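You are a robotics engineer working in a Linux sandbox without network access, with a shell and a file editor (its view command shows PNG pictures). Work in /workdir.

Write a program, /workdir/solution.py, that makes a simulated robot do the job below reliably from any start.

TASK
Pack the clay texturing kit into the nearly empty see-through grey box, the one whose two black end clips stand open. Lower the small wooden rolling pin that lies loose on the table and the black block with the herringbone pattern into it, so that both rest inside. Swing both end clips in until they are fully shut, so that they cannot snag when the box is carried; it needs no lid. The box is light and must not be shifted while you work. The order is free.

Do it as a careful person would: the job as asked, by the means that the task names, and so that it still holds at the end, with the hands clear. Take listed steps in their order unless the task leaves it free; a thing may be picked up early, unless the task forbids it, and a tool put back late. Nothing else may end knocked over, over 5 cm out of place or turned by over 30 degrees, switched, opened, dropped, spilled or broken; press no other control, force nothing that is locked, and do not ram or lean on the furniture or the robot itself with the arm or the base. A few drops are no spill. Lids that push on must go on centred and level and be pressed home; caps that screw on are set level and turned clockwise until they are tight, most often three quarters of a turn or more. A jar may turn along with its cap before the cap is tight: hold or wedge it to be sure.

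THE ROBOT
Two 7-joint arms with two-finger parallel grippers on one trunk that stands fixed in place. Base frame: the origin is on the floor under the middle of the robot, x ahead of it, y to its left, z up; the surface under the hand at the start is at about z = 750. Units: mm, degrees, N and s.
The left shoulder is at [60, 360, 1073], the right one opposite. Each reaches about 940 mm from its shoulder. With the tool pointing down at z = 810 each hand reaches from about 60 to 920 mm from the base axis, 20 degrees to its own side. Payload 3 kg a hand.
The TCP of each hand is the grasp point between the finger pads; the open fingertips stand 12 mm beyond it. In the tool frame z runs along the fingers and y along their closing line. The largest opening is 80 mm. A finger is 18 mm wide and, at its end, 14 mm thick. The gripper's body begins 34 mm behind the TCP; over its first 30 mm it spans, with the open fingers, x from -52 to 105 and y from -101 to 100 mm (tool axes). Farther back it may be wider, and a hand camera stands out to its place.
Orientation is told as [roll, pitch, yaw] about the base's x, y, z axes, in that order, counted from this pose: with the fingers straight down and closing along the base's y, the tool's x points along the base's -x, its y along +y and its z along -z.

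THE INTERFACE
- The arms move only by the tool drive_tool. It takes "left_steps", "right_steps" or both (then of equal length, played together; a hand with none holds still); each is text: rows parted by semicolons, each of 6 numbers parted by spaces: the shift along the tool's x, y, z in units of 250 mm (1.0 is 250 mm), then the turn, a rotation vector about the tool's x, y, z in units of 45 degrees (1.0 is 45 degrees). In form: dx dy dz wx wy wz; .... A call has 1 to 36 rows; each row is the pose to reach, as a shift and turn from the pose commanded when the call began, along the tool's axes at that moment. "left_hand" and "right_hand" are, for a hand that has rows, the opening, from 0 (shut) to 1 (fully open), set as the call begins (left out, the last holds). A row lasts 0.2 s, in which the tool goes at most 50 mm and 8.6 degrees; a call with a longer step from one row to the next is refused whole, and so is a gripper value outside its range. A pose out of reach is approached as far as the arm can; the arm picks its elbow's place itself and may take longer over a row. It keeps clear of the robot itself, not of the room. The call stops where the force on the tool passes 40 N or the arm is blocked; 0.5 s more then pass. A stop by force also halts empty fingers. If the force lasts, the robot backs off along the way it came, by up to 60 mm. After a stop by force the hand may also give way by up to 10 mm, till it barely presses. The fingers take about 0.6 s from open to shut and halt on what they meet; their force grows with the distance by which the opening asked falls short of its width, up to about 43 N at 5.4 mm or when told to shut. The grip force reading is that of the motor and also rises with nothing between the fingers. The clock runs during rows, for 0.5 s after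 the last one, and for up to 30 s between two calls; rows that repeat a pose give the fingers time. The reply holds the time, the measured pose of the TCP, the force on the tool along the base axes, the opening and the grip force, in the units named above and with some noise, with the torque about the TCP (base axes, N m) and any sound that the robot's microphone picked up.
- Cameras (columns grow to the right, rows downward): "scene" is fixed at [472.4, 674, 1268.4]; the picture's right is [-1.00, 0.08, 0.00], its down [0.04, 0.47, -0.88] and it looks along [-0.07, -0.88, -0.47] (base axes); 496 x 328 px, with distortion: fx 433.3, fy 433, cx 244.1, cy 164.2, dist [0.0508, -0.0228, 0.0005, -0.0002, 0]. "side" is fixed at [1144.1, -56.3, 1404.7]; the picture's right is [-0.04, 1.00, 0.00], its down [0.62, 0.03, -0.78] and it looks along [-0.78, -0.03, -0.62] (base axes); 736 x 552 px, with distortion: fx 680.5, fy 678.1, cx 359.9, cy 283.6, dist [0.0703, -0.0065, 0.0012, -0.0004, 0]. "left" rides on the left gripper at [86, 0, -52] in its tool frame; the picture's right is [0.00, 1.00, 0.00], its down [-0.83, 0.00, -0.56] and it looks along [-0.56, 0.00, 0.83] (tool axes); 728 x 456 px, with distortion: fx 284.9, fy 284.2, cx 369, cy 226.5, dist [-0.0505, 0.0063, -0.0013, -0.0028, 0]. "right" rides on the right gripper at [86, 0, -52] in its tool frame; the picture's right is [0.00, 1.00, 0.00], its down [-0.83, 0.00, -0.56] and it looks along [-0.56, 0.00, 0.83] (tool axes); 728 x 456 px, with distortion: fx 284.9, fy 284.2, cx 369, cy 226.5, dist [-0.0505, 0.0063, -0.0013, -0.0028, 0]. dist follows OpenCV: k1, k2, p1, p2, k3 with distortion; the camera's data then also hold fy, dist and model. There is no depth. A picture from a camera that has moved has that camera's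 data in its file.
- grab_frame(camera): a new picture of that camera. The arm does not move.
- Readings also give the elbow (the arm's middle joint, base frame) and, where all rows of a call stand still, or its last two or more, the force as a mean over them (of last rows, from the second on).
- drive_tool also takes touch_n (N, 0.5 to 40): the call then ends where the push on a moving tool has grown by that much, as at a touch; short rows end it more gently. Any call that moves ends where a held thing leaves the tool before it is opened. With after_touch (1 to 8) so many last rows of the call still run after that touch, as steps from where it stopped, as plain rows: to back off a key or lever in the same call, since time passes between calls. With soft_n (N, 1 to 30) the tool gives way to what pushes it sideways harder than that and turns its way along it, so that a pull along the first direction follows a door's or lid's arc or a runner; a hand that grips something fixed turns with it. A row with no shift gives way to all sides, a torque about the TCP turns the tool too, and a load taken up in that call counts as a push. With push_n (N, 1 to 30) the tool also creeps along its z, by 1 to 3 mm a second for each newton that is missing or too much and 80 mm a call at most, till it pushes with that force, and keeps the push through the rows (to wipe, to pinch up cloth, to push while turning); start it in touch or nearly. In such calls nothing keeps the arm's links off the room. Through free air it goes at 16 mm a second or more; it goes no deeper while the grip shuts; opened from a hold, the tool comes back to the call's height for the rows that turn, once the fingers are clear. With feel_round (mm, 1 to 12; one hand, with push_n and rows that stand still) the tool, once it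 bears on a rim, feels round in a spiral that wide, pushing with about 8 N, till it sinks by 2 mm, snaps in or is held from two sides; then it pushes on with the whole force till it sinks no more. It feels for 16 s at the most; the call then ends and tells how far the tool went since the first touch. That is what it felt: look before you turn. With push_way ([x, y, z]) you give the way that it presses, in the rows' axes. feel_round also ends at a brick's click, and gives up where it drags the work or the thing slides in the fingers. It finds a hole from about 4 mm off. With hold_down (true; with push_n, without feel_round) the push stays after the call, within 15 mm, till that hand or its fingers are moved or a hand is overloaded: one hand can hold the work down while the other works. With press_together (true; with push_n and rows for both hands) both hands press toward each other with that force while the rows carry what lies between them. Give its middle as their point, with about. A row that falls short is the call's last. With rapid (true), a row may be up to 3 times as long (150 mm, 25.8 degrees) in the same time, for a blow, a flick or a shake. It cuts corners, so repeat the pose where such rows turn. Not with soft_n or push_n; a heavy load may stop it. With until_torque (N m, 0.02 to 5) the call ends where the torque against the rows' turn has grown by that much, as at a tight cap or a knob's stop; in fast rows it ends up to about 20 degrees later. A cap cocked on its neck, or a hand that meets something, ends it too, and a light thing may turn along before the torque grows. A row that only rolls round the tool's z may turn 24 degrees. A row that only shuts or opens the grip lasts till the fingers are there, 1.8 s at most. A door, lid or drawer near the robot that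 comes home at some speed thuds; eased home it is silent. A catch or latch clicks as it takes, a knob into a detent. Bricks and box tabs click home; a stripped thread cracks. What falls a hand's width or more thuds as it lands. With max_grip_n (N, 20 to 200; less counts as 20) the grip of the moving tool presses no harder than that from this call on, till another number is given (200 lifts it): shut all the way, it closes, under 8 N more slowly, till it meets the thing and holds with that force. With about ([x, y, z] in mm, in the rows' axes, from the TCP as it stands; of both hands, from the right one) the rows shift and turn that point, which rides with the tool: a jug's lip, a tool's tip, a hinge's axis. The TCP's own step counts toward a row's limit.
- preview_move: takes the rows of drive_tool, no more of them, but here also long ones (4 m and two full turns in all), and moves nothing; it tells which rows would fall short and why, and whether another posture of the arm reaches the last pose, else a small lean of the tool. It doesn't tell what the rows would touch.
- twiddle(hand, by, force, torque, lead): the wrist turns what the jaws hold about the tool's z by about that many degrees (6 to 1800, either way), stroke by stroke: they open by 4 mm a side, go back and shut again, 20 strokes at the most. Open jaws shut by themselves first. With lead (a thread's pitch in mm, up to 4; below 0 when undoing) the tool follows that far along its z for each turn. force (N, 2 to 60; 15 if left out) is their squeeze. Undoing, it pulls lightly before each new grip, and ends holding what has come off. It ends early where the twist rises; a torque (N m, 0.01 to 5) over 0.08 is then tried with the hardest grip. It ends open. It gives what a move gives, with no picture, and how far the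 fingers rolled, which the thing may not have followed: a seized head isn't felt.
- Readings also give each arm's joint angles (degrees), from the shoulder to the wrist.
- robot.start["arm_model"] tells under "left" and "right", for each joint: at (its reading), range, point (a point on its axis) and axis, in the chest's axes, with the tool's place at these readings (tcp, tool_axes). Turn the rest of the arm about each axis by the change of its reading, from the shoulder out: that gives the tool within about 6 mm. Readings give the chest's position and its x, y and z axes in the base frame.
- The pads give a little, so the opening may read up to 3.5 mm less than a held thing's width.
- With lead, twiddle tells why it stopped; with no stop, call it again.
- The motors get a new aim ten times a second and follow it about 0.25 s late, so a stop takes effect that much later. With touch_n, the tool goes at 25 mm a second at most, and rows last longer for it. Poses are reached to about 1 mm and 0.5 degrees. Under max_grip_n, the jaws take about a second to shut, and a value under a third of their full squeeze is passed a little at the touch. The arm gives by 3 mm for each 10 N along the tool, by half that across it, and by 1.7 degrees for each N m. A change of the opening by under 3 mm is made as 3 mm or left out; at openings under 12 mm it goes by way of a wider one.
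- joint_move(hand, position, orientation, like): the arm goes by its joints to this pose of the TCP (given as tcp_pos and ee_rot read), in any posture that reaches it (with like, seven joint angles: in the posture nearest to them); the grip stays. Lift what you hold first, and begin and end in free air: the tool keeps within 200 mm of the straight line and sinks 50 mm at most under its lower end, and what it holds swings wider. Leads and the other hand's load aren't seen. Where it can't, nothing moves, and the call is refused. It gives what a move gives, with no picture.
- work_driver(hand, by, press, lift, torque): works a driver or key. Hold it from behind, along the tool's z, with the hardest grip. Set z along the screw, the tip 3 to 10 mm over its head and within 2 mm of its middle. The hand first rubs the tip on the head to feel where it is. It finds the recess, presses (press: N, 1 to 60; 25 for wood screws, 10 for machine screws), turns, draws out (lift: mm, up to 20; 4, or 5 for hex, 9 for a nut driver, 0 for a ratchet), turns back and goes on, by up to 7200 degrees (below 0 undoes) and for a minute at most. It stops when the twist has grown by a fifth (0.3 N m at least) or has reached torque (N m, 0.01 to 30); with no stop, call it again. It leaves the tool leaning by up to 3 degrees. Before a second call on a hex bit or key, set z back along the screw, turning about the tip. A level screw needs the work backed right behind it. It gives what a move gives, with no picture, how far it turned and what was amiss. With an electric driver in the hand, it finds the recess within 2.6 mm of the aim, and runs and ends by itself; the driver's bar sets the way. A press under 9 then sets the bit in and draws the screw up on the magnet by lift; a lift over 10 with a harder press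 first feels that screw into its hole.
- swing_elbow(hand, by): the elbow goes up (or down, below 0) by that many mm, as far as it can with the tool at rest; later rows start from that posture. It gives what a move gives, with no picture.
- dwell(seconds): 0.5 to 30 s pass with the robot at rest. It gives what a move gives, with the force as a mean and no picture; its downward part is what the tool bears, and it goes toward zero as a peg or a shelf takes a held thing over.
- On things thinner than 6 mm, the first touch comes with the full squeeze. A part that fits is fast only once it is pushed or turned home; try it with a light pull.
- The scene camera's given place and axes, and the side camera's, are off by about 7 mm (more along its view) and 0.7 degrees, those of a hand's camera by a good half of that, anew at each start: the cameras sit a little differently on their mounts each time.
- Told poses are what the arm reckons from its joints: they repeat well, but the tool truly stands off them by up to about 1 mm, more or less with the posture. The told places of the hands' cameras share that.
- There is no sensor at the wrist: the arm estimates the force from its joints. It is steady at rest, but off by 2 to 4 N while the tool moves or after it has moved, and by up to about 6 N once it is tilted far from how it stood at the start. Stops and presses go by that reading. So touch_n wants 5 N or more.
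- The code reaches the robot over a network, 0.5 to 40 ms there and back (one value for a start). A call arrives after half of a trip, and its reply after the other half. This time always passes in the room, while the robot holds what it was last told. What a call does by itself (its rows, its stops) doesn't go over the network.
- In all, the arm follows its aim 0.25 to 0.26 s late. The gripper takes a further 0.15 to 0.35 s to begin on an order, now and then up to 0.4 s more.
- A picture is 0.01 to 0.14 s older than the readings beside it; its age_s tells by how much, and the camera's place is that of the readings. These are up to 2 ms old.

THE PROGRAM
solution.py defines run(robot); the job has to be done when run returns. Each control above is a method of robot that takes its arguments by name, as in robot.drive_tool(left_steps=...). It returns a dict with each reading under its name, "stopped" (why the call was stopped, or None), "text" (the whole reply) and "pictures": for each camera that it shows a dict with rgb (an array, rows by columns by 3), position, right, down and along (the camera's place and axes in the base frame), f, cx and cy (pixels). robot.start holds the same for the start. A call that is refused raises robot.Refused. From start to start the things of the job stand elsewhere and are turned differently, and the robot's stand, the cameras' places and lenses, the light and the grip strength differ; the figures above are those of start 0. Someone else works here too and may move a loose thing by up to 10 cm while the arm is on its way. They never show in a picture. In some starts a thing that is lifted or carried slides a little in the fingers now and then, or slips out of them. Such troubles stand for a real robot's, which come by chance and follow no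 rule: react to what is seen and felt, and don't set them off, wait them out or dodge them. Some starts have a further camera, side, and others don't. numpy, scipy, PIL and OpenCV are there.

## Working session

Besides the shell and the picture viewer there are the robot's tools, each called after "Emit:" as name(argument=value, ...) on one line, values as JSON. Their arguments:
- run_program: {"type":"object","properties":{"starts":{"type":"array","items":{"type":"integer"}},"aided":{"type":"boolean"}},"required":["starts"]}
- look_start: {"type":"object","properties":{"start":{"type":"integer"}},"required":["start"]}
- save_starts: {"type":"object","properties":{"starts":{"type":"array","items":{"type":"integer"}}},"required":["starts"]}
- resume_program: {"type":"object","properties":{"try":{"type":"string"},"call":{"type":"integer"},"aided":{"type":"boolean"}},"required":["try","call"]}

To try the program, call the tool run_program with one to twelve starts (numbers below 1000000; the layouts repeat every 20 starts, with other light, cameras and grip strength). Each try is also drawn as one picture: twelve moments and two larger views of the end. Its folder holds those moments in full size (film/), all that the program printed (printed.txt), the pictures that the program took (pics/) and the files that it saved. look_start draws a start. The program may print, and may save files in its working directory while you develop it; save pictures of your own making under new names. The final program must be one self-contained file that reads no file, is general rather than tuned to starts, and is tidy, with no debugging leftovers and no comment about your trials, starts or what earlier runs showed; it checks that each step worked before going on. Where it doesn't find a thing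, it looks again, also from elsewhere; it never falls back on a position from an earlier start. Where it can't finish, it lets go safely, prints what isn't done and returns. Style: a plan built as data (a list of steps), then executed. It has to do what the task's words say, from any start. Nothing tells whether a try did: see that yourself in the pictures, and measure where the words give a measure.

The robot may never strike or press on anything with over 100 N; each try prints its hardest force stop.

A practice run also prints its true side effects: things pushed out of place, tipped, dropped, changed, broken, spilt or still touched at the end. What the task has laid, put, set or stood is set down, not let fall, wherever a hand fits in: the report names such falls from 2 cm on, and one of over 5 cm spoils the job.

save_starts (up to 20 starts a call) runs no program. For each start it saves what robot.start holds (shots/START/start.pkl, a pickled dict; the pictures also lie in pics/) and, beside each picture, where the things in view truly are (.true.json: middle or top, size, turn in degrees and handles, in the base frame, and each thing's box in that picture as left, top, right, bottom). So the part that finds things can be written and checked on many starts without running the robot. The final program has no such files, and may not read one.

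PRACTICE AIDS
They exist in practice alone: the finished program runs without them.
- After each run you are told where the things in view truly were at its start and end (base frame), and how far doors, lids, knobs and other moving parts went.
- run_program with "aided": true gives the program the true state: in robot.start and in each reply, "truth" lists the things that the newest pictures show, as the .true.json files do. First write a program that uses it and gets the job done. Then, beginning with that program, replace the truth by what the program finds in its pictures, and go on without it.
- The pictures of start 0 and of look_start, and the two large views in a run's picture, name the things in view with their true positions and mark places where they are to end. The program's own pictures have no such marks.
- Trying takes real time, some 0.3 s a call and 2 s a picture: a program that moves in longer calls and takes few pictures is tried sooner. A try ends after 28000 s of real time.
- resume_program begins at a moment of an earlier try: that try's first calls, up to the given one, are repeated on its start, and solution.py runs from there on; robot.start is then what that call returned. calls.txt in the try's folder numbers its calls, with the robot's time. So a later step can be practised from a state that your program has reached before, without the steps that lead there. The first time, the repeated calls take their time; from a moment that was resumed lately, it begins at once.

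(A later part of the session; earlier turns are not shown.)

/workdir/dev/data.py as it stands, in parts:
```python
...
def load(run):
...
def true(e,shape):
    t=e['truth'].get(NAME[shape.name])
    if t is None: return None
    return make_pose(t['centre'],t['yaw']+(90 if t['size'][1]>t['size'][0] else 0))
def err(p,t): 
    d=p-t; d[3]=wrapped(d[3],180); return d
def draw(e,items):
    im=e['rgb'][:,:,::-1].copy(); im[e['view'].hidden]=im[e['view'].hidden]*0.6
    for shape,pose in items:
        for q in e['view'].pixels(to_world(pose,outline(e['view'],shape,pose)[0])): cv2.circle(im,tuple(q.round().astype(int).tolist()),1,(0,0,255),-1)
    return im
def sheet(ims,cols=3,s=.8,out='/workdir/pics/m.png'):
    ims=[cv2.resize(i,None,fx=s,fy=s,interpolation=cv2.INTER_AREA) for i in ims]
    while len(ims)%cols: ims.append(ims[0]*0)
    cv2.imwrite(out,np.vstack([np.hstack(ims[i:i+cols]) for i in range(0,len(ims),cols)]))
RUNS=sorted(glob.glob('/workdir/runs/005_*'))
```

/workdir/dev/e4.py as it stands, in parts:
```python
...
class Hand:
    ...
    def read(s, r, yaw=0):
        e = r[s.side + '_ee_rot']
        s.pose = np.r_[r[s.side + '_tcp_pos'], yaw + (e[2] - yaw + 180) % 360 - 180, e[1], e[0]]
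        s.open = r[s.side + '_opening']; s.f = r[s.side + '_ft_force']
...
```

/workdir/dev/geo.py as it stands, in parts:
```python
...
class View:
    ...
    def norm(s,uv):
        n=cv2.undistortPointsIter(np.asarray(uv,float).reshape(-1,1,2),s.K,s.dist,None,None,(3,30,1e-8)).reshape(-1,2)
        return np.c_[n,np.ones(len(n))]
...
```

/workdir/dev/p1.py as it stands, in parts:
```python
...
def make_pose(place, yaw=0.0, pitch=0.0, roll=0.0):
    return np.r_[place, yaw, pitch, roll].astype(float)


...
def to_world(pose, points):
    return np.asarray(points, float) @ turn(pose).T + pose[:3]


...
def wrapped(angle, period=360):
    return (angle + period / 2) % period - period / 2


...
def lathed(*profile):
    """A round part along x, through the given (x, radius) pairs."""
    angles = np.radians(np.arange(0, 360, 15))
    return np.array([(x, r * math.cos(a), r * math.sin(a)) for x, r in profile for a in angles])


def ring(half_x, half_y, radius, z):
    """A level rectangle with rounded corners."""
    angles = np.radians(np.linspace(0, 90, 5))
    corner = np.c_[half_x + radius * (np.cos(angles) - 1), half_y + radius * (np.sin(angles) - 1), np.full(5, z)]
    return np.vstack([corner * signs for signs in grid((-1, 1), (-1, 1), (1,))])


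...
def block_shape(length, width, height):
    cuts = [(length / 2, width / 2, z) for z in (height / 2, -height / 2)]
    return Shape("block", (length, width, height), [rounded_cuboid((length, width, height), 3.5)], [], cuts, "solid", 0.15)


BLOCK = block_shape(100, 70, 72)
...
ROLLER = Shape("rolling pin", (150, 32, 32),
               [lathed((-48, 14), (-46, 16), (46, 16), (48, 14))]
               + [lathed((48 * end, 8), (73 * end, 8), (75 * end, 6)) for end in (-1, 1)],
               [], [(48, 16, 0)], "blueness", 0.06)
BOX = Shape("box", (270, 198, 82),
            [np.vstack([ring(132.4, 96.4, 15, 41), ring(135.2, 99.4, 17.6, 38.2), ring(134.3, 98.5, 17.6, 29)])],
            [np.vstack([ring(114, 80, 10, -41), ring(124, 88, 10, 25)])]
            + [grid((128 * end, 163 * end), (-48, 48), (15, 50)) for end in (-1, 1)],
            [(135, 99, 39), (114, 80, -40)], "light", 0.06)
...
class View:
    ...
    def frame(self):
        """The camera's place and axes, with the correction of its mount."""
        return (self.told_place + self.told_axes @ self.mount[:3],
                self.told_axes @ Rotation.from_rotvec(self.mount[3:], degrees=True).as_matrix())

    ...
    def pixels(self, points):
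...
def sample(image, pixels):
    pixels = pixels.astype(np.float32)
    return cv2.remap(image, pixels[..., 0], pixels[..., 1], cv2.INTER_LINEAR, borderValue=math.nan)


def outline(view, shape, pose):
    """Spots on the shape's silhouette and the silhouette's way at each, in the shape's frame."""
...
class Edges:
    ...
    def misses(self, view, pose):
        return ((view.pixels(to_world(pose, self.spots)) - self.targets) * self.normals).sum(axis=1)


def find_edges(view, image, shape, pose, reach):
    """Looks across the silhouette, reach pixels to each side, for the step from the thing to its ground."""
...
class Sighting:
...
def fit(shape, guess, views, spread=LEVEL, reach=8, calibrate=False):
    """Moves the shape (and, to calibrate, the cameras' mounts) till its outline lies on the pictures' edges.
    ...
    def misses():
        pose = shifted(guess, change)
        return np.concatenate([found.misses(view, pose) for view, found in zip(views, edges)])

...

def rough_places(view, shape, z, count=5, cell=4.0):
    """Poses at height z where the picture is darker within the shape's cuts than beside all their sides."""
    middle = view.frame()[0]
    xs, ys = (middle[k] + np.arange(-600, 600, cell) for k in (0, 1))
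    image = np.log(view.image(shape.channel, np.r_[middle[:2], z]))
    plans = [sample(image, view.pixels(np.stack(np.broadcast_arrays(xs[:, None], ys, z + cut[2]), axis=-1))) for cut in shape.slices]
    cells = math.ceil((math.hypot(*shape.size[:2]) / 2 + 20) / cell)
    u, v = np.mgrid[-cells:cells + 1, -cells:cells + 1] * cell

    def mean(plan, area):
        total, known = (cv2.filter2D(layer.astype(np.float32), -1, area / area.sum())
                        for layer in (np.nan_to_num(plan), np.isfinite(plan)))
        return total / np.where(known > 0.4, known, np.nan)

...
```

```bash
cd /workdir/dev && python - <<'E'
s=open('p1.py').read()
i=s.index('def rough_places')
s=s[:i]+'''def rough_places(view, shape, z, count=12, cell=3.0):
    """Poses at height z where the picture shows edges along the sides of the shape's cuts."""
    middle = view.frame()[0]
    xs, ys = (middle[k] + np.arange(-660, 660, cell) for k in (0, 1))
    image = np.log(view.image(shape.channel, np.r_[middle[:2], z]))
    yaws = np.arange(0, 360, 6)
    sides = np.zeros((len(yaws), len(xs), len(ys)), np.uint8)
    for half_x, half_y, up in shape.slices:
        plan = sample(image, view.pixels(np.stack(np.broadcast_arrays(xs[:, None], ys, z + up), axis=-1)))
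        slope_x, slope_y = np.nan_to_num(np.gradient(cv2.blur(np.nan_to_num(plan), (2, 2)) + 0 * plan))
        steep = np.hypot(slope_x, slope_y) > shape.contrast * 0.7
        way = np.degrees(np.arctan2(slope_y, slope_x))
        facing = [cv2.dilate((steep & (abs(wrapped(way - yaw)) < 14)).astype(np.uint8), np.ones((3, 3))) for yaw in yaws]
        for k, yaw in enumerate(yaws):
            across, along = (half_x, half_y) if yaw < 180 else (half_y, half_x)
        sides = sides
    return []
'''
open('/tmp/x.py','w').write(s)
s=open('p1.py').read()
s=s[:i]+'''def rough_places(view, shape, z, count=12, cell=3.0):
    """Poses at height z where the picture shows edges along the sides of the shape's cuts."""
    middle = view.frame()[0]
    xs, ys = (middle[k] + np.arange(-660, 660, cell) for k in (0, 1))
    image = np.log(view.image(shape.channel, np.r_[middle[:2], z]))
    slopes = []
    for _, _, up in shape.slices:
        plan = sample(image, view.pixels(np.stack(np.broadcast_arrays(xs[:, None], ys, z + up), axis=-1)))
        slopes.append(np.nan_to_num(np.gradient(cv2.GaussianBlur(plan, (3, 3), 0))))

    def side_score(slope, facing, out, half):
        c, s = math.cos(math.radians(facing)), math.sin(math.radians(facing))
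        rise, skew = slope[0] * c + slope[1] * s, slope[1] * c - slope[0] * s
        edge = cv2.dilate(((rise > 0.6 * shape.contrast) & (abs(skew) < 0.3 * rise)).astype(np.uint8), np.ones((3, 3)))
        return sum(np.roll(edge, (-round((out * c - t * s) / cell), -round((out * s + t * c) / cell)), (0, 1))
                   for t in np.linspace(-0.8 * half, 0.8 * half, 12))

    yaws = np.arange(0, 180, 6)
    scores = [sum(np.max([side_score(slope, yaw + 90 * k, cut[k % 2], cut[1 - k % 2])
                          for slope, cut in zip(slopes, shape.slices)], axis=0) * shape.size[1 - k % 2] ** 0.5 for k in range(4))
              for yaw in yaws]
    scores = np.array([cv2.blur(score.astype(np.float32), (3, 3)) for score in scores])
    score, best_yaw = scores.max(axis=0), yaws[scores.argmax(axis=0)]
    places = []
    for _ in range(count):
        i, j = np.unravel_index(np.argmax(score), score.shape)
        places.append(make_pose((xs[i], ys[j], z), best_yaw[i, j]))
        score[np.hypot(xs[:, None] - xs[i], ys - ys[j]) < 20] = 0
    return places
'''
s=s.replace('[(48, 16, 0)], "blueness"','[(48, 16, 0), (51, 21, 0)], "blueness"')
open('p1.py','w').write(s)
E
cat > t3.py <<'E'
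from data import *
import time
for r in RUNS:
    L,m=load(r); print(r)
    for e in L[:2]:
        for sh in (BOX,BLOCK,ROLLER):
            t=true(e,sh); t0=time.time()
            if t is None: print('  not seen',sh.name); continue
            C=rough_places(e['view'],sh,750+sh.size[2]/2); t1=time.time()
            F=[fit(sh,c,[e['view']],(30,30,8,15,.01,.01),reach=10) for c in C]
            d=[np.linalg.norm(f.pose[:3]-t[:3]) for f in F]
            G=[(k,f) for k,f in enumerate(F) if d[k]<20]; B=[f for k,f in enumerate(F) if d[k]>=30 and f.share>.5]
            print('  ',e['side'],sh.name,'%.1fs'%(t1-t0),' '.join('#%d:%.2f/%.2f'%(k,f.match,f.share) for k,f in G[:2]),'| false %.2f'%max([f.match for f in B]+[0]))
E
python t3.py
```

```text
/workdir/runs/005_start1
   right box 0.3s #0:0.88/1.00 #1:0.88/1.00 | false 0.48
   right block 0.2s #0:0.74/1.00 #2:0.19/1.00 | false 0.21
   right rolling pin 0.2s #0:1.00/1.00 #2:0.44/1.00 | false 0.56
   left box 0.2s #0:0.91/1.00 #2:0.91/1.00 | false 0.64
   left block 0.2s #0:0.77/1.00 #3:0.74/1.00 | false 0.34
   left rolling pin 0.2s #0:1.00/0.84 #1:1.00/0.84 | false 0.71
/workdir/runs/005_start16
   right box 0.2s #1:0.91/1.00 #5:0.87/1.00 | false 0.58
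   right block 0.2s #1:0.80/1.00 #2:0.53/1.00 | false 0.29
   right rolling pin 0.2s #1:0.64/1.00 #2:1.00/1.00 | false 0.63
   left box 0.2s #0:0.99/0.60 #4:0.18/1.00 | false 0.55
   left block 0.2s #3:0.90/0.51 #9:0.88/0.51 | false 0.38
   left rolling pin 0.2s #0:1.00/1.00 #1:1.00/1.00 | false 0.34
/workdir/runs/005_start18
   right box 0.2s #0:0.94/0.86 #7:0.94/0.86 | false 0.63
   right block 0.2s #0:0.66/1.00 #3:0.34/1.00 | false 0.33
   right rolling pin 0.2s #1:1.00/1.00 #2:0.60/1.00 | false 0.54
   left box 0.2s #0:0.96/0.86 #2:0.96/0.86 | false 0.61
   left block 0.2s #6:0.62/0.71 #9:0.33/0.74 | false 0.42
   left rolling pin 0.2s #0:1.00/1.00 #1:0.98/1.00 | false 0.46
/workdir/runs/005_start2
   right box 0.2s #0:0.85/1.00 #4:0.85/1.00 | false 0.41
   right block 0.2s #0:0.62/1.00 #2:0.36/1.00 | false 0.43
   right rolling pin 0.2s #0:1.00/1.00 #3:0.96/1.00 | false 0.48
   left box 0.2s #0:0.97/1.00 #1:0.81/1.00 | false 0.67
   left block 0.2s #4:0.75/0.83 #9:0.75/0.83 | false 0.35
   left rolling pin 0.2s #0:1.00/1.00 #1:1.00/1.00 | false 0.45
/workdir/runs/005_start4
   right box 0.2s #4:0.09/0.69 #9:0.63/0.83 | false 0.57
   right block 0.2s #0:0.89/1.00 | false 0.31
   right rolling pin 0.2s #0:0.62/1.00 #2:1.00/1.00 | false 0.42
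   left box 0.2s #0:1.00/0.88 #1:1.00/0.88 | false 0.58
   left block 0.2s #4:0.73/0.81 #6:0.74/0.80 | false 0.47
   left rolling pin 0.2s #0:0.94/1.00 #1:0.94/1.00 | false 0.57
/workdir/runs/005_start8
   right box 0.2s #0:0.85/0.92 #5:0.51/0.91 | false 0.57
   right block 0.2s #0:0.59/1.00 #1:0.34/1.00 | false 0.12
   right rolling pin 0.3s #0:0.59/0.89 #1:1.00/0.84 | false 0.35
   left box 0.3s #0:0.97/1.00 #2:0.97/1.00 | false 0.66
   left block 0.2s #0:0.79/1.00 #5:0.24/1.00 | false 0.37
   left rolling pin 0.2s  | false 0.65
```

```bash
cd /workdir/dev && cat > t4.py <<'E'
from data import *
import time,sys
M={}
for r in RUNS:
    L,m=load(r)
    E=[e for e in L if e['tag']=='box']; t=true(E[0],BOX)
    for zs in (30,3,.01):
        for k in m: m[k][:]=0
        g=t+[4,-5,0,1,0,0]
        f=fit(BOX,g,[e['view'] for e in E],(30,30,zs,15,.01,.01),reach=14,calibrate=True)
        print(r[-7:],zs,err(f.pose,t)[:4],'%.2f'%f.match,m['left'],m['right'])
    M[r]={k:v.copy() for k,v in m.items()}
pickle.dump(M,open('mounts.pkl','wb'))
E
python t4.py
cat > t5.py <<'E'
from data import *
M=pickle.load(open('mounts.pkl','rb'))
ims=[]
for r in (RUNS[3],RUNS[5]):
    L,m=load(r)
    for k in m: m[k][:]=M[r][k]
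    for i in (0,10,11,14,23,27):
        e=L[min(i,len(L)-1)]
        it=[(sh,true(e,sh)) for sh in (BOX,BLOCK,ROLLER) if true(e,sh) is not None]
        ims.append(draw(e,it))
sheet(ims,3,.85)
E
python t5.py
```

```text
_start1 30 [-1.01  0.06 -0.66 -0.38] 0.85 [-1.75  3.1  -3.72 -0.19 -0.09  0.16] [ 2.38  3.96  2.73 -0.2  -0.    0.02]
_start1 3 [-1.01  0.06 -0.63 -0.38] 0.85 [-1.74  3.11 -3.75 -0.19 -0.1   0.16] [ 2.37  3.98  2.71 -0.2  -0.    0.02]
_start1 0.01 [-1.07  0.07 -0.   -0.37] 0.87 [-1.63  3.5  -4.25 -0.15 -0.11  0.15] [ 2.19  4.45  2.2  -0.15  0.03  0.03]
start16 30 [ 0.03  1.09  0.7  -0.86] 0.78 [ 0.73 -0.55  4.87 -0.37 -0.17  0.86] [ 0.56 -0.17  0.76 -0.1  -0.29  0.82]
start16 3 [ 0.03  1.09  0.65 -0.87] 0.78 [ 0.72 -0.58  4.91 -0.37 -0.17  0.87] [ 0.58 -0.21  0.79 -0.1  -0.3   0.82]
start16 0.01 [ 0.08  1.11  0.   -0.86] 0.74 [ 0.6  -0.99  5.42 -0.4  -0.15  0.87] [ 0.74 -0.69  1.31 -0.15 -0.32  0.8 ]
start18 30 [ 0.29 -1.79  1.39  0.92] 0.82 [-0.92 -1.85 -1.53  0.34  0.09 -1.07] [-1.65 -2.41  2.17 -0.14  0.18 -0.43]
start18 3 [ 0.3  -1.78  1.3   0.92] 0.82 [-0.94 -1.91 -1.46  0.33  0.09 -1.07] [-1.61 -2.48  2.24 -0.15  0.17 -0.44]
start18 0.01 [ 0.4  -1.71  0.    0.92] 0.84 [-1.2  -2.82 -0.41  0.25  0.12 -1.03] [-1.13 -3.34  3.29 -0.24  0.09 -0.47]
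_start2 30 [ 0.98  1.87  1.05 -0.89] 0.79 [-1.82 -4.63  0.69  0.05 -0.49  0.93] [-1.73 -1.29 -4.44  0.23 -0.49  0.79]
_start2 3 [ 0.98  1.87  0.97 -0.89] 0.79 [-1.84 -4.68  0.75  0.04 -0.49  0.94] [-1.7  -1.34 -4.39  0.22 -0.5   0.79]
_start2 0.01 [ 1.01  1.9   0.   -0.89] 0.76 [-2.   -5.35  1.5  -0.02 -0.47  0.95] [-1.49 -2.08 -3.64  0.15 -0.53  0.77]
_start4 30 [ 0.21  1.48  0.27 -0.52] 0.80 [  0.76   2.73 -10.27  -0.28  -0.35   1.16] [-0.19  2.33  7.96  0.11 -0.5   0.6 ]
_start4 3 [ 0.21  1.48  0.25 -0.52] 0.80 [  0.76   2.72 -10.26  -0.28  -0.35   1.17] [-0.19  2.32  7.97  0.11 -0.5   0.6 ]
_start4 0.01 [ 0.23  1.49  0.   -0.51] 0.80 [  0.7    2.57 -10.06  -0.29  -0.34   1.16] [-0.15  2.12  8.18  0.08 -0.5   0.59]
_start8 30 [-0.74  0.63  0.6  -0.59] 0.79 [-1.63 -4.29  1.89  0.1  -0.38  0.91] [-4.45 -1.51  0.47  0.26 -0.22  0.36]
_start8 3 [-0.73  0.64  0.56 -0.59] 0.80 [-1.64 -4.31  1.92  0.1  -0.37  0.91] [-4.44 -1.53  0.5   0.26 -0.22  0.36]
_start8 0.01 [-0.68  0.64  0.   -0.58] 0.80 [-1.73 -4.65  2.36  0.07 -0.36  0.9 ] [-4.29 -1.86  0.94  0.23 -0.23  0.34]
```

View /workdir/pics/m.png

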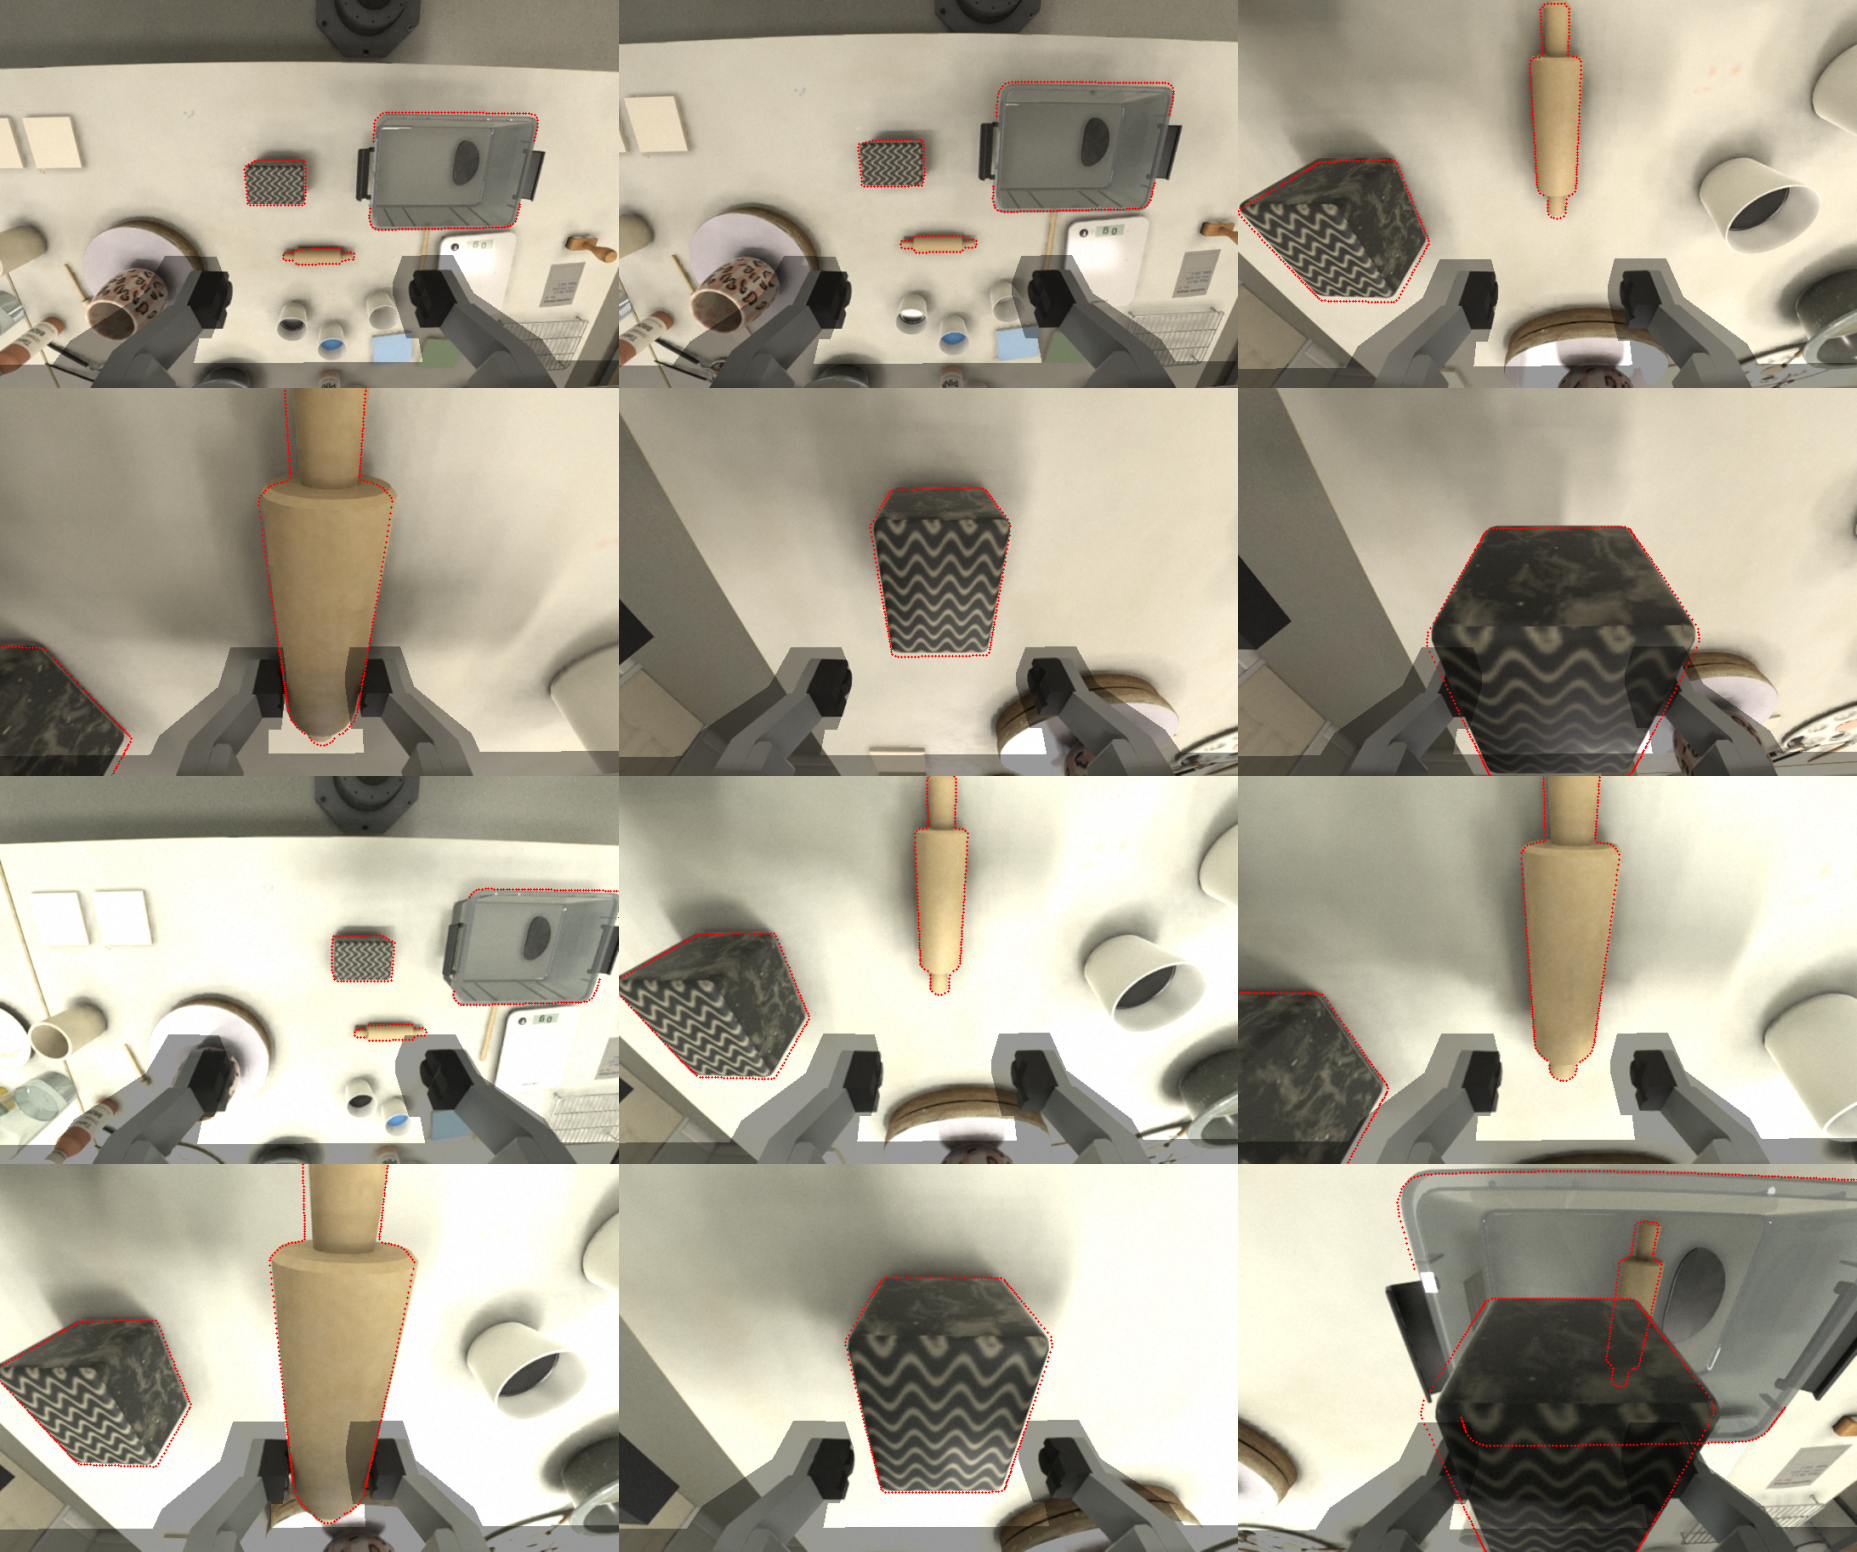

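```bash
cd /workdir/dev && cat > t4.py <<'E'
from data import *
import time,sys
M={}; ims=[]
for r in RUNS:
    L,m=load(r)
    E=[e for e in L if e['tag'] in('box','survey')]; t=true(E[2],BOX)
    for zs in (30,):
        for k in m: m[k][:]=0
        g=t+[4,-5,0,1,0,0]
        f=fit(BOX,g,[e['view'] for e in E],(30,30,zs,15,.01,.01),reach=14,calibrate=True)
        print(r[-7:],zs,err(f.pose,t)[:4],'%.2f'%f.match,m['left'],m['right'])
        for e in E:
            s=fit(BOX,f.pose,[e['view']],reach=3); 
            if r==RUNS[3]: print('    ',e['side'],e['pose'].round(),(s.pose-f.pose)[[0,1,3]],'%.2f'%s.match)
            if r==RUNS[3] and e['tag']=='box':
                v=e['view']; d=find_edges(v,v.image('light',t[:3]),BOX,f.pose,3); ms=d.misses(v,f.pose); im=e['rgb'][:,:,::-1].copy()
                for q,n,mm in zip(d.targets,d.normals,ms): cv2.line(im,tuple(q.astype(int).tolist()),tuple((q-n*mm*12).astype(int).tolist()),(0,0,255),1)
                ims.append(im)
    M[r]={k:v.copy() for k,v in m.items()}
pickle.dump(M,open('mounts.pkl','wb'))
sheet(ims[:6],3,.85)
E
python t4.py
```

```text
_start1 30 [-1.    0.   -0.6  -0.21] 0.85 [-2.14  3.22 -3.79 -0.17  0.01  0.03] [ 2.34  4.65  2.82 -0.07  0.05 -0.18]
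start16 30 [ 0.02  0.9   0.99 -0.49] 0.80 [ 0.69 -1.53  4.42 -0.6  -0.07  0.45] [ 0.07  0.86  0.69  0.08 -0.13  0.49]
start18 30 [ 0.31 -1.6   1.35  0.54] 0.84 [-0.51 -0.76 -1.3   0.55 -0.07 -0.66] [-1.15 -3.08  2.07 -0.26  0.02 -0.1 ]
_start2 30 [ 1.    1.6   1.39 -0.46] 0.59 [-2.37 -5.56  0.27 -0.18 -0.29  0.51] [-2.64 -0.33 -4.49  0.36 -0.26  0.43]
     right [ 585. -230. 1143.    0.   18.    0.] [ 0.25 -0.33 -0.03] 0.85
     left [ 585.  230. 1144.   -0.   18.   -0.] [-0.44 -0.99  0.06] 0.97
     left [588.  89. 996.  60.  25.   0.] [ 0.35 -0.57  0.03] 0.89
     left [596.  30. 988.   0.   0.  -0.] [ 0.18 -0.05  0.06] 0.93
     left [ 612.   -8. 1027.  -80.   15.    0.] [0.51 0.04 0.08] 1.00
     left [ 565.   21. 1006. -170.   25.    0.] [0.58 0.   0.02] 1.00
     right [588. -88. 997. -60.  25.  -0.] [-0.46 -0.2  -0.09] 0.83
     right [596. -30. 988.  -0.   0.   0.] [-0.19  0.17  0.05] 0.96
     right [ 612.    9. 1027.   80.   15.   -0.] [-0.45  0.61  0.03] 0.99
     right [ 565.  -21. 1007.  170.   25.    0.] [-1.21  1.24  0.05] 0.99
_start4 30 [ 0.22  1.43  0.24 -0.34] 0.81 [  0.91   2.6  -10.27  -0.29  -0.34   1.  ] [-0.53  2.92  8.1   0.22 -0.4   0.43]
_start8 30 [-0.68  0.5   0.51 -0.34] 0.80 [-2.02 -4.59  1.93  0.06 -0.26  0.7 ] [-5.36 -0.83  0.73  0.39  0.03  0.12]
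```

View /workdir/pics/m.png

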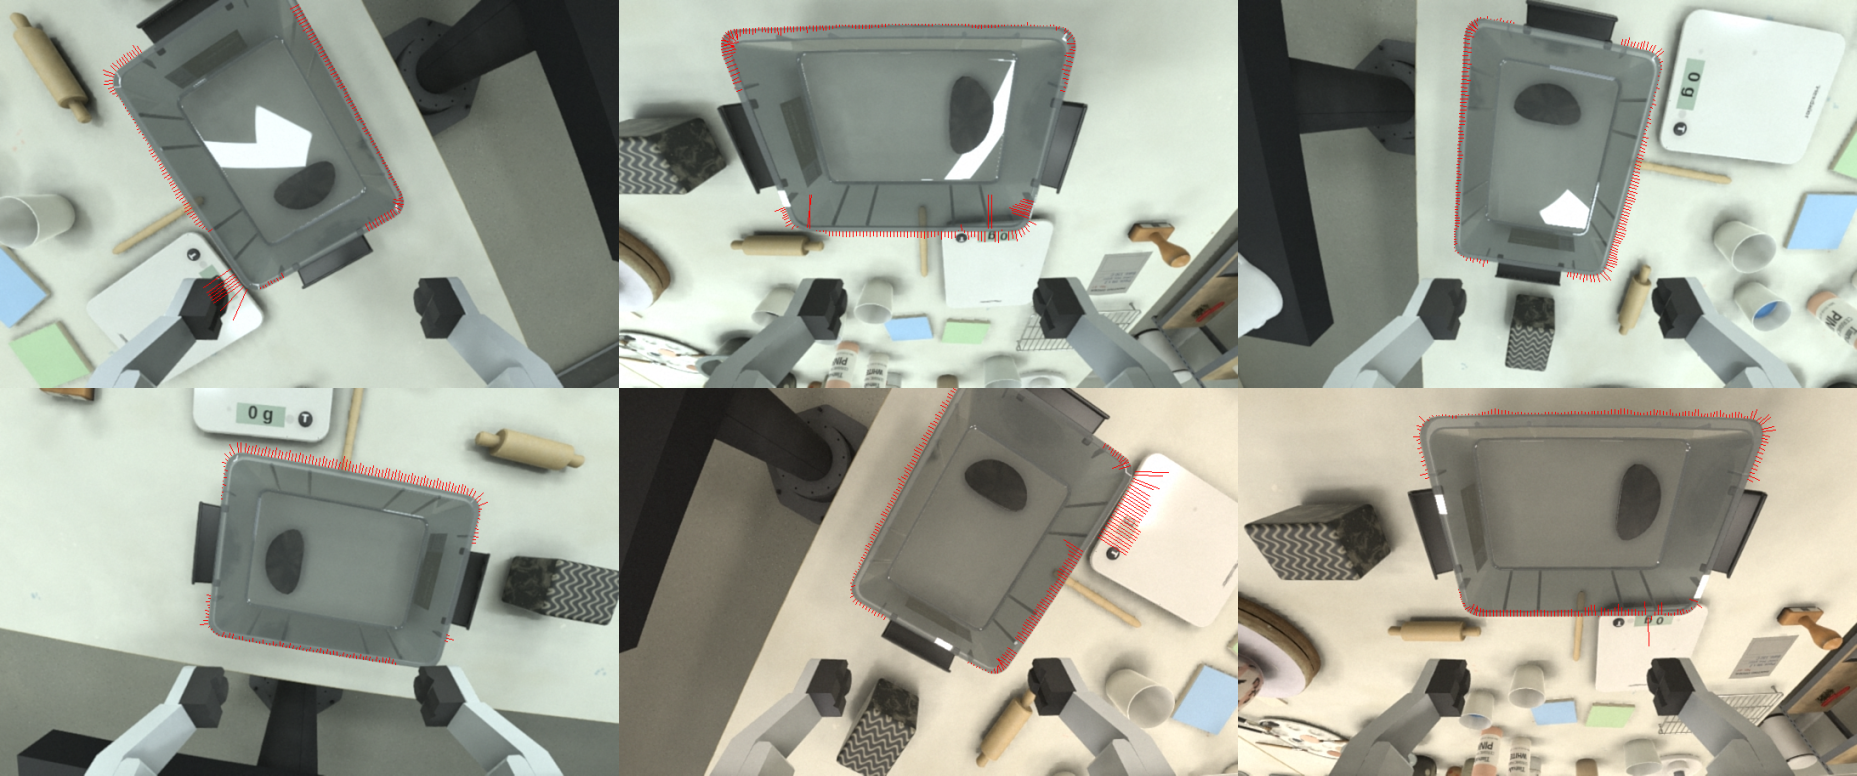

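```bash
cd /workdir/dev && cat > t6.py <<'E'
from data import *
from scipy.optimize import least_squares
import sys
M={}; D=[]
for r in RUNS:
    L,m=load(r)
    E=[e for e in L if e['tag'] in('box','survey')]; t=true(E[2],BOX)
    fit(BOX,t,[e['view'] for e in E],(.7,.7,.3,.05,.01,.01),reach=14,calibrate=True)
    M[r]={k:v.copy() for k,v in m.items()}; D.append(L)
pickle.dump(M,open('mounts.pkl','wb'))
def block(s):
    P=np.vstack([ring(50-s[0],35-s[0],max(s[2]-s[0],.5),36),ring(50-s[0]*.3,35-s[0]*.3,s[2],36-s[1]*.3),ring(50,35,s[2],36-s[1]),ring(50,35,s[2],-36+s[3]),ring(50-s[3],35-s[3],max(s[2]-s[3],.5),-36)])
    return replace(BLOCK,parts=[P])
def roller(s):
    return replace(ROLLER,parts=[lathed((-s[0],16-s[2]),(-s[0]+s[1],16),(s[0]-s[1],16),(s[0],16-s[2]))]+[lathed((s[0]*e,s[3]),((75-s[5])*e,s[4]),(75*e,s[4]-s[5])) for e in (-1,1)])
for make,base,x0 in ((block,BLOCK,[3,3,5,2]),(roller,ROLLER,[48,2,2,7,7,2])):
    S=[]
    for L in D:
        n=0
        for e in L:
            t=true(e,base)
            if t is None or e['tag'] not in ('hover','near','at','lifted','find'): continue
            if e['tag']!='find' and np.linalg.norm(t[:2]-e['pose'][:2])>40: continue
            if e['tag']=='find' and t[1]>true(e,BOX)[1]-140: continue
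            S.append([e,t,e['view'].image(base.channel,t[:3])])
    x=np.array(x0,float)
    for it in range(3):
        sh=make(x); ED=[]
        for s in S:
            f=fit(sh,s[1],[s[0]['view']],(2,2,.7,1,.3,.3),reach=4); s.append(f)
            d=find_edges(s[0]['view'],s[2],sh,f.pose,4); ED.append(d)
        def res(x):
            sh=make(x); out=[]
            for s,d in zip(S,ED):
                v=s[0]['view']; H=[cv2.convexHull(v.pixels(to_world(s[-1].pose,p)).astype(np.float32)) for p in sh.parts]
                if len(H)==1:
                    sp,_=outline(v,sh,s[-1].pose); H=[v.pixels(to_world(s[-1].pose,sp)).astype(np.float32)]
                out+=[max(cv2.pointPolygonTest(h,tuple(q),True) for h in H) for q in d.targets[::2].tolist()]
            return np.array(out)
        x=least_squares(res,x,loss='cauchy',f_scale=1,diff_step=.02,max_nfev=8).x
        print(base.name,x,np.median([s[-1].match for s in S]),np.median(abs(res(x))))
    for tag in ('find','hover','near','at','lifted'):
        A=np.array([np.r_[err(s[-1].pose,s[1])[:4],s[-1].match] for s in S if s[0]['tag']==tag]); print(tag,A.mean(0),A.std(0),A[:,4].min())
E
time python t6.py
```

```text
block [2.7  4.31 4.91 2.64] 0.7266666666666667 0.24488813719322558
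block [2.87 4.85 4.88 3.02] 0.7295918367346939 0.2466090590281601
block [3.08 5.08 4.88 3.21] 0.7350993377483444 0.2338591450442568
find [-0.41  0.16 -0.04  0.    0.64] [0.84 0.84 0.06 0.05 0.07] 0.5396825396825397
hover [-0.24  0.11 -1.08  0.03  0.74] [0.86 0.75 0.24 0.13 0.03] 0.676829268292683
near [-0.31 -0.59 -1.29 -0.02  0.78] [0.98 0.79 0.28 0.14 0.03] 0.7272727272727273
at [-0.11 -0.65 -0.82  0.12  0.71] [0.92 0.74 0.3  0.14 0.05] 0.588957055214724
lifted [-0.23 -0.15 -0.55  0.06  0.91] [0.87 1.09 0.35 0.18 0.09] 0.717391304347826
rolling pin [47.91  1.68  1.62  6.72  7.86  3.11] 0.9751241260512717 0.3059220606737163
rolling pin [47.9   1.67  1.56  6.69  7.95  3.13] 0.9878031281389008 0.29028720869702107
rolling pin [47.91  1.65  1.57  6.69  7.96  3.05] 0.9848698099929627 0.29633936857798626
find [-0.3  -0.01 -0.01  0.    1.  ] [0.96 0.43 0.08 0.05 0.01] 0.9795918367346939
hover [-0.27  0.46  0.11 -0.06  0.99] [0.88 0.83 0.08 0.1  0.02] 0.9577464788732394
near [-0.25  0.44 -0.11 -0.13  0.99] [0.81 0.8  0.22 0.1  0.01] 0.9758454106280193
at [-0.16  0.49 -0.2  -0.1   0.95] [0.89 0.78 0.1  0.11 0.02] 0.9076923076923077
lifted [-0.01  0.53  0.01 -0.11  0.96] [0.89 0.78 0.21 0.22 0.01] 0.9358288770053476
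real	0m11.936s
user	0m12.736s
sys	0m0.707s
```

```bash
cd /workdir/dev && python - <<'E'
s=open('p1.py').read()
s=s.replace('''[lathed((-48, 14), (-46, 16), (46, 16), (48, 14))]
               + [lathed((48 * end, 8), (73 * end, 8), (75 * end, 6)) for end in (-1, 1)]''','''[lathed((-48, 14.4), (-46.4, 16), (46.4, 16), (48, 14.4))]
               + [lathed((48 * end, 6.7), (72 * end, 8), (75 * end, 5)) for end in (-1, 1)]''')
s=s.replace('height), 3.5)','height), 4.5)')
open('p1.py','w').write(s)
E
cat > t5.py <<'E'
from data import *
M=pickle.load(open('mounts.pkl','rb'))
ims=[]
for r in (RUNS[3],RUNS[0]):
    L,m=load(r)
    for k in m: m[k][:]=M[r][k]
    for i in (22,23,25):
        e=L[i]; v=e['view']; f=fit(BLOCK,true(e,BLOCK),[v],(3,3,3,1,.3,.3),reach=4); I=v.image('solid',f.pose[:3])
        d=find_edges(v,I,BLOCK,f.pose,3); ms=d.misses(v,f.pose); im=e['rgb'][:,:,::-1].copy(); print(f.match,err(f.pose,true(e,BLOCK)),d.looked,len(ms))
        for q,n,mm in zip(d.targets,d.normals,ms): cv2.line(im,tuple(q.astype(int).tolist()),tuple((q-n*mm*10).astype(int).tolist()),(0,0,255),1); cv2.circle(im,tuple(q.astype(int).tolist()),1,(0,255,0))
        ims.append(im)
sheet(ims,3,.85)
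E
python t5.py
```

```text
0.5806451612903226 [-0.17  1.01 -1.09  0.03 -0.01  0.  ] 62 41
0.782051282051282 [-0.12 -0.09 -2.36 -0.14  0.06 -0.01] 156 123
0.7635135135135135 [-0.17 -0.37 -1.2  -0.28  0.01  0.02] 148 113
0.7166666666666667 [-1.36 -0.62 -1.06 -0.02  0.    0.01] 60 43
0.7730061349693251 [-1.52 -1.32 -1.91 -0.11  0.06  0.  ] 163 126
0.7423312883435583 [-1.69 -1.98 -1.19 -0.13  0.08  0.04] 163 121
```

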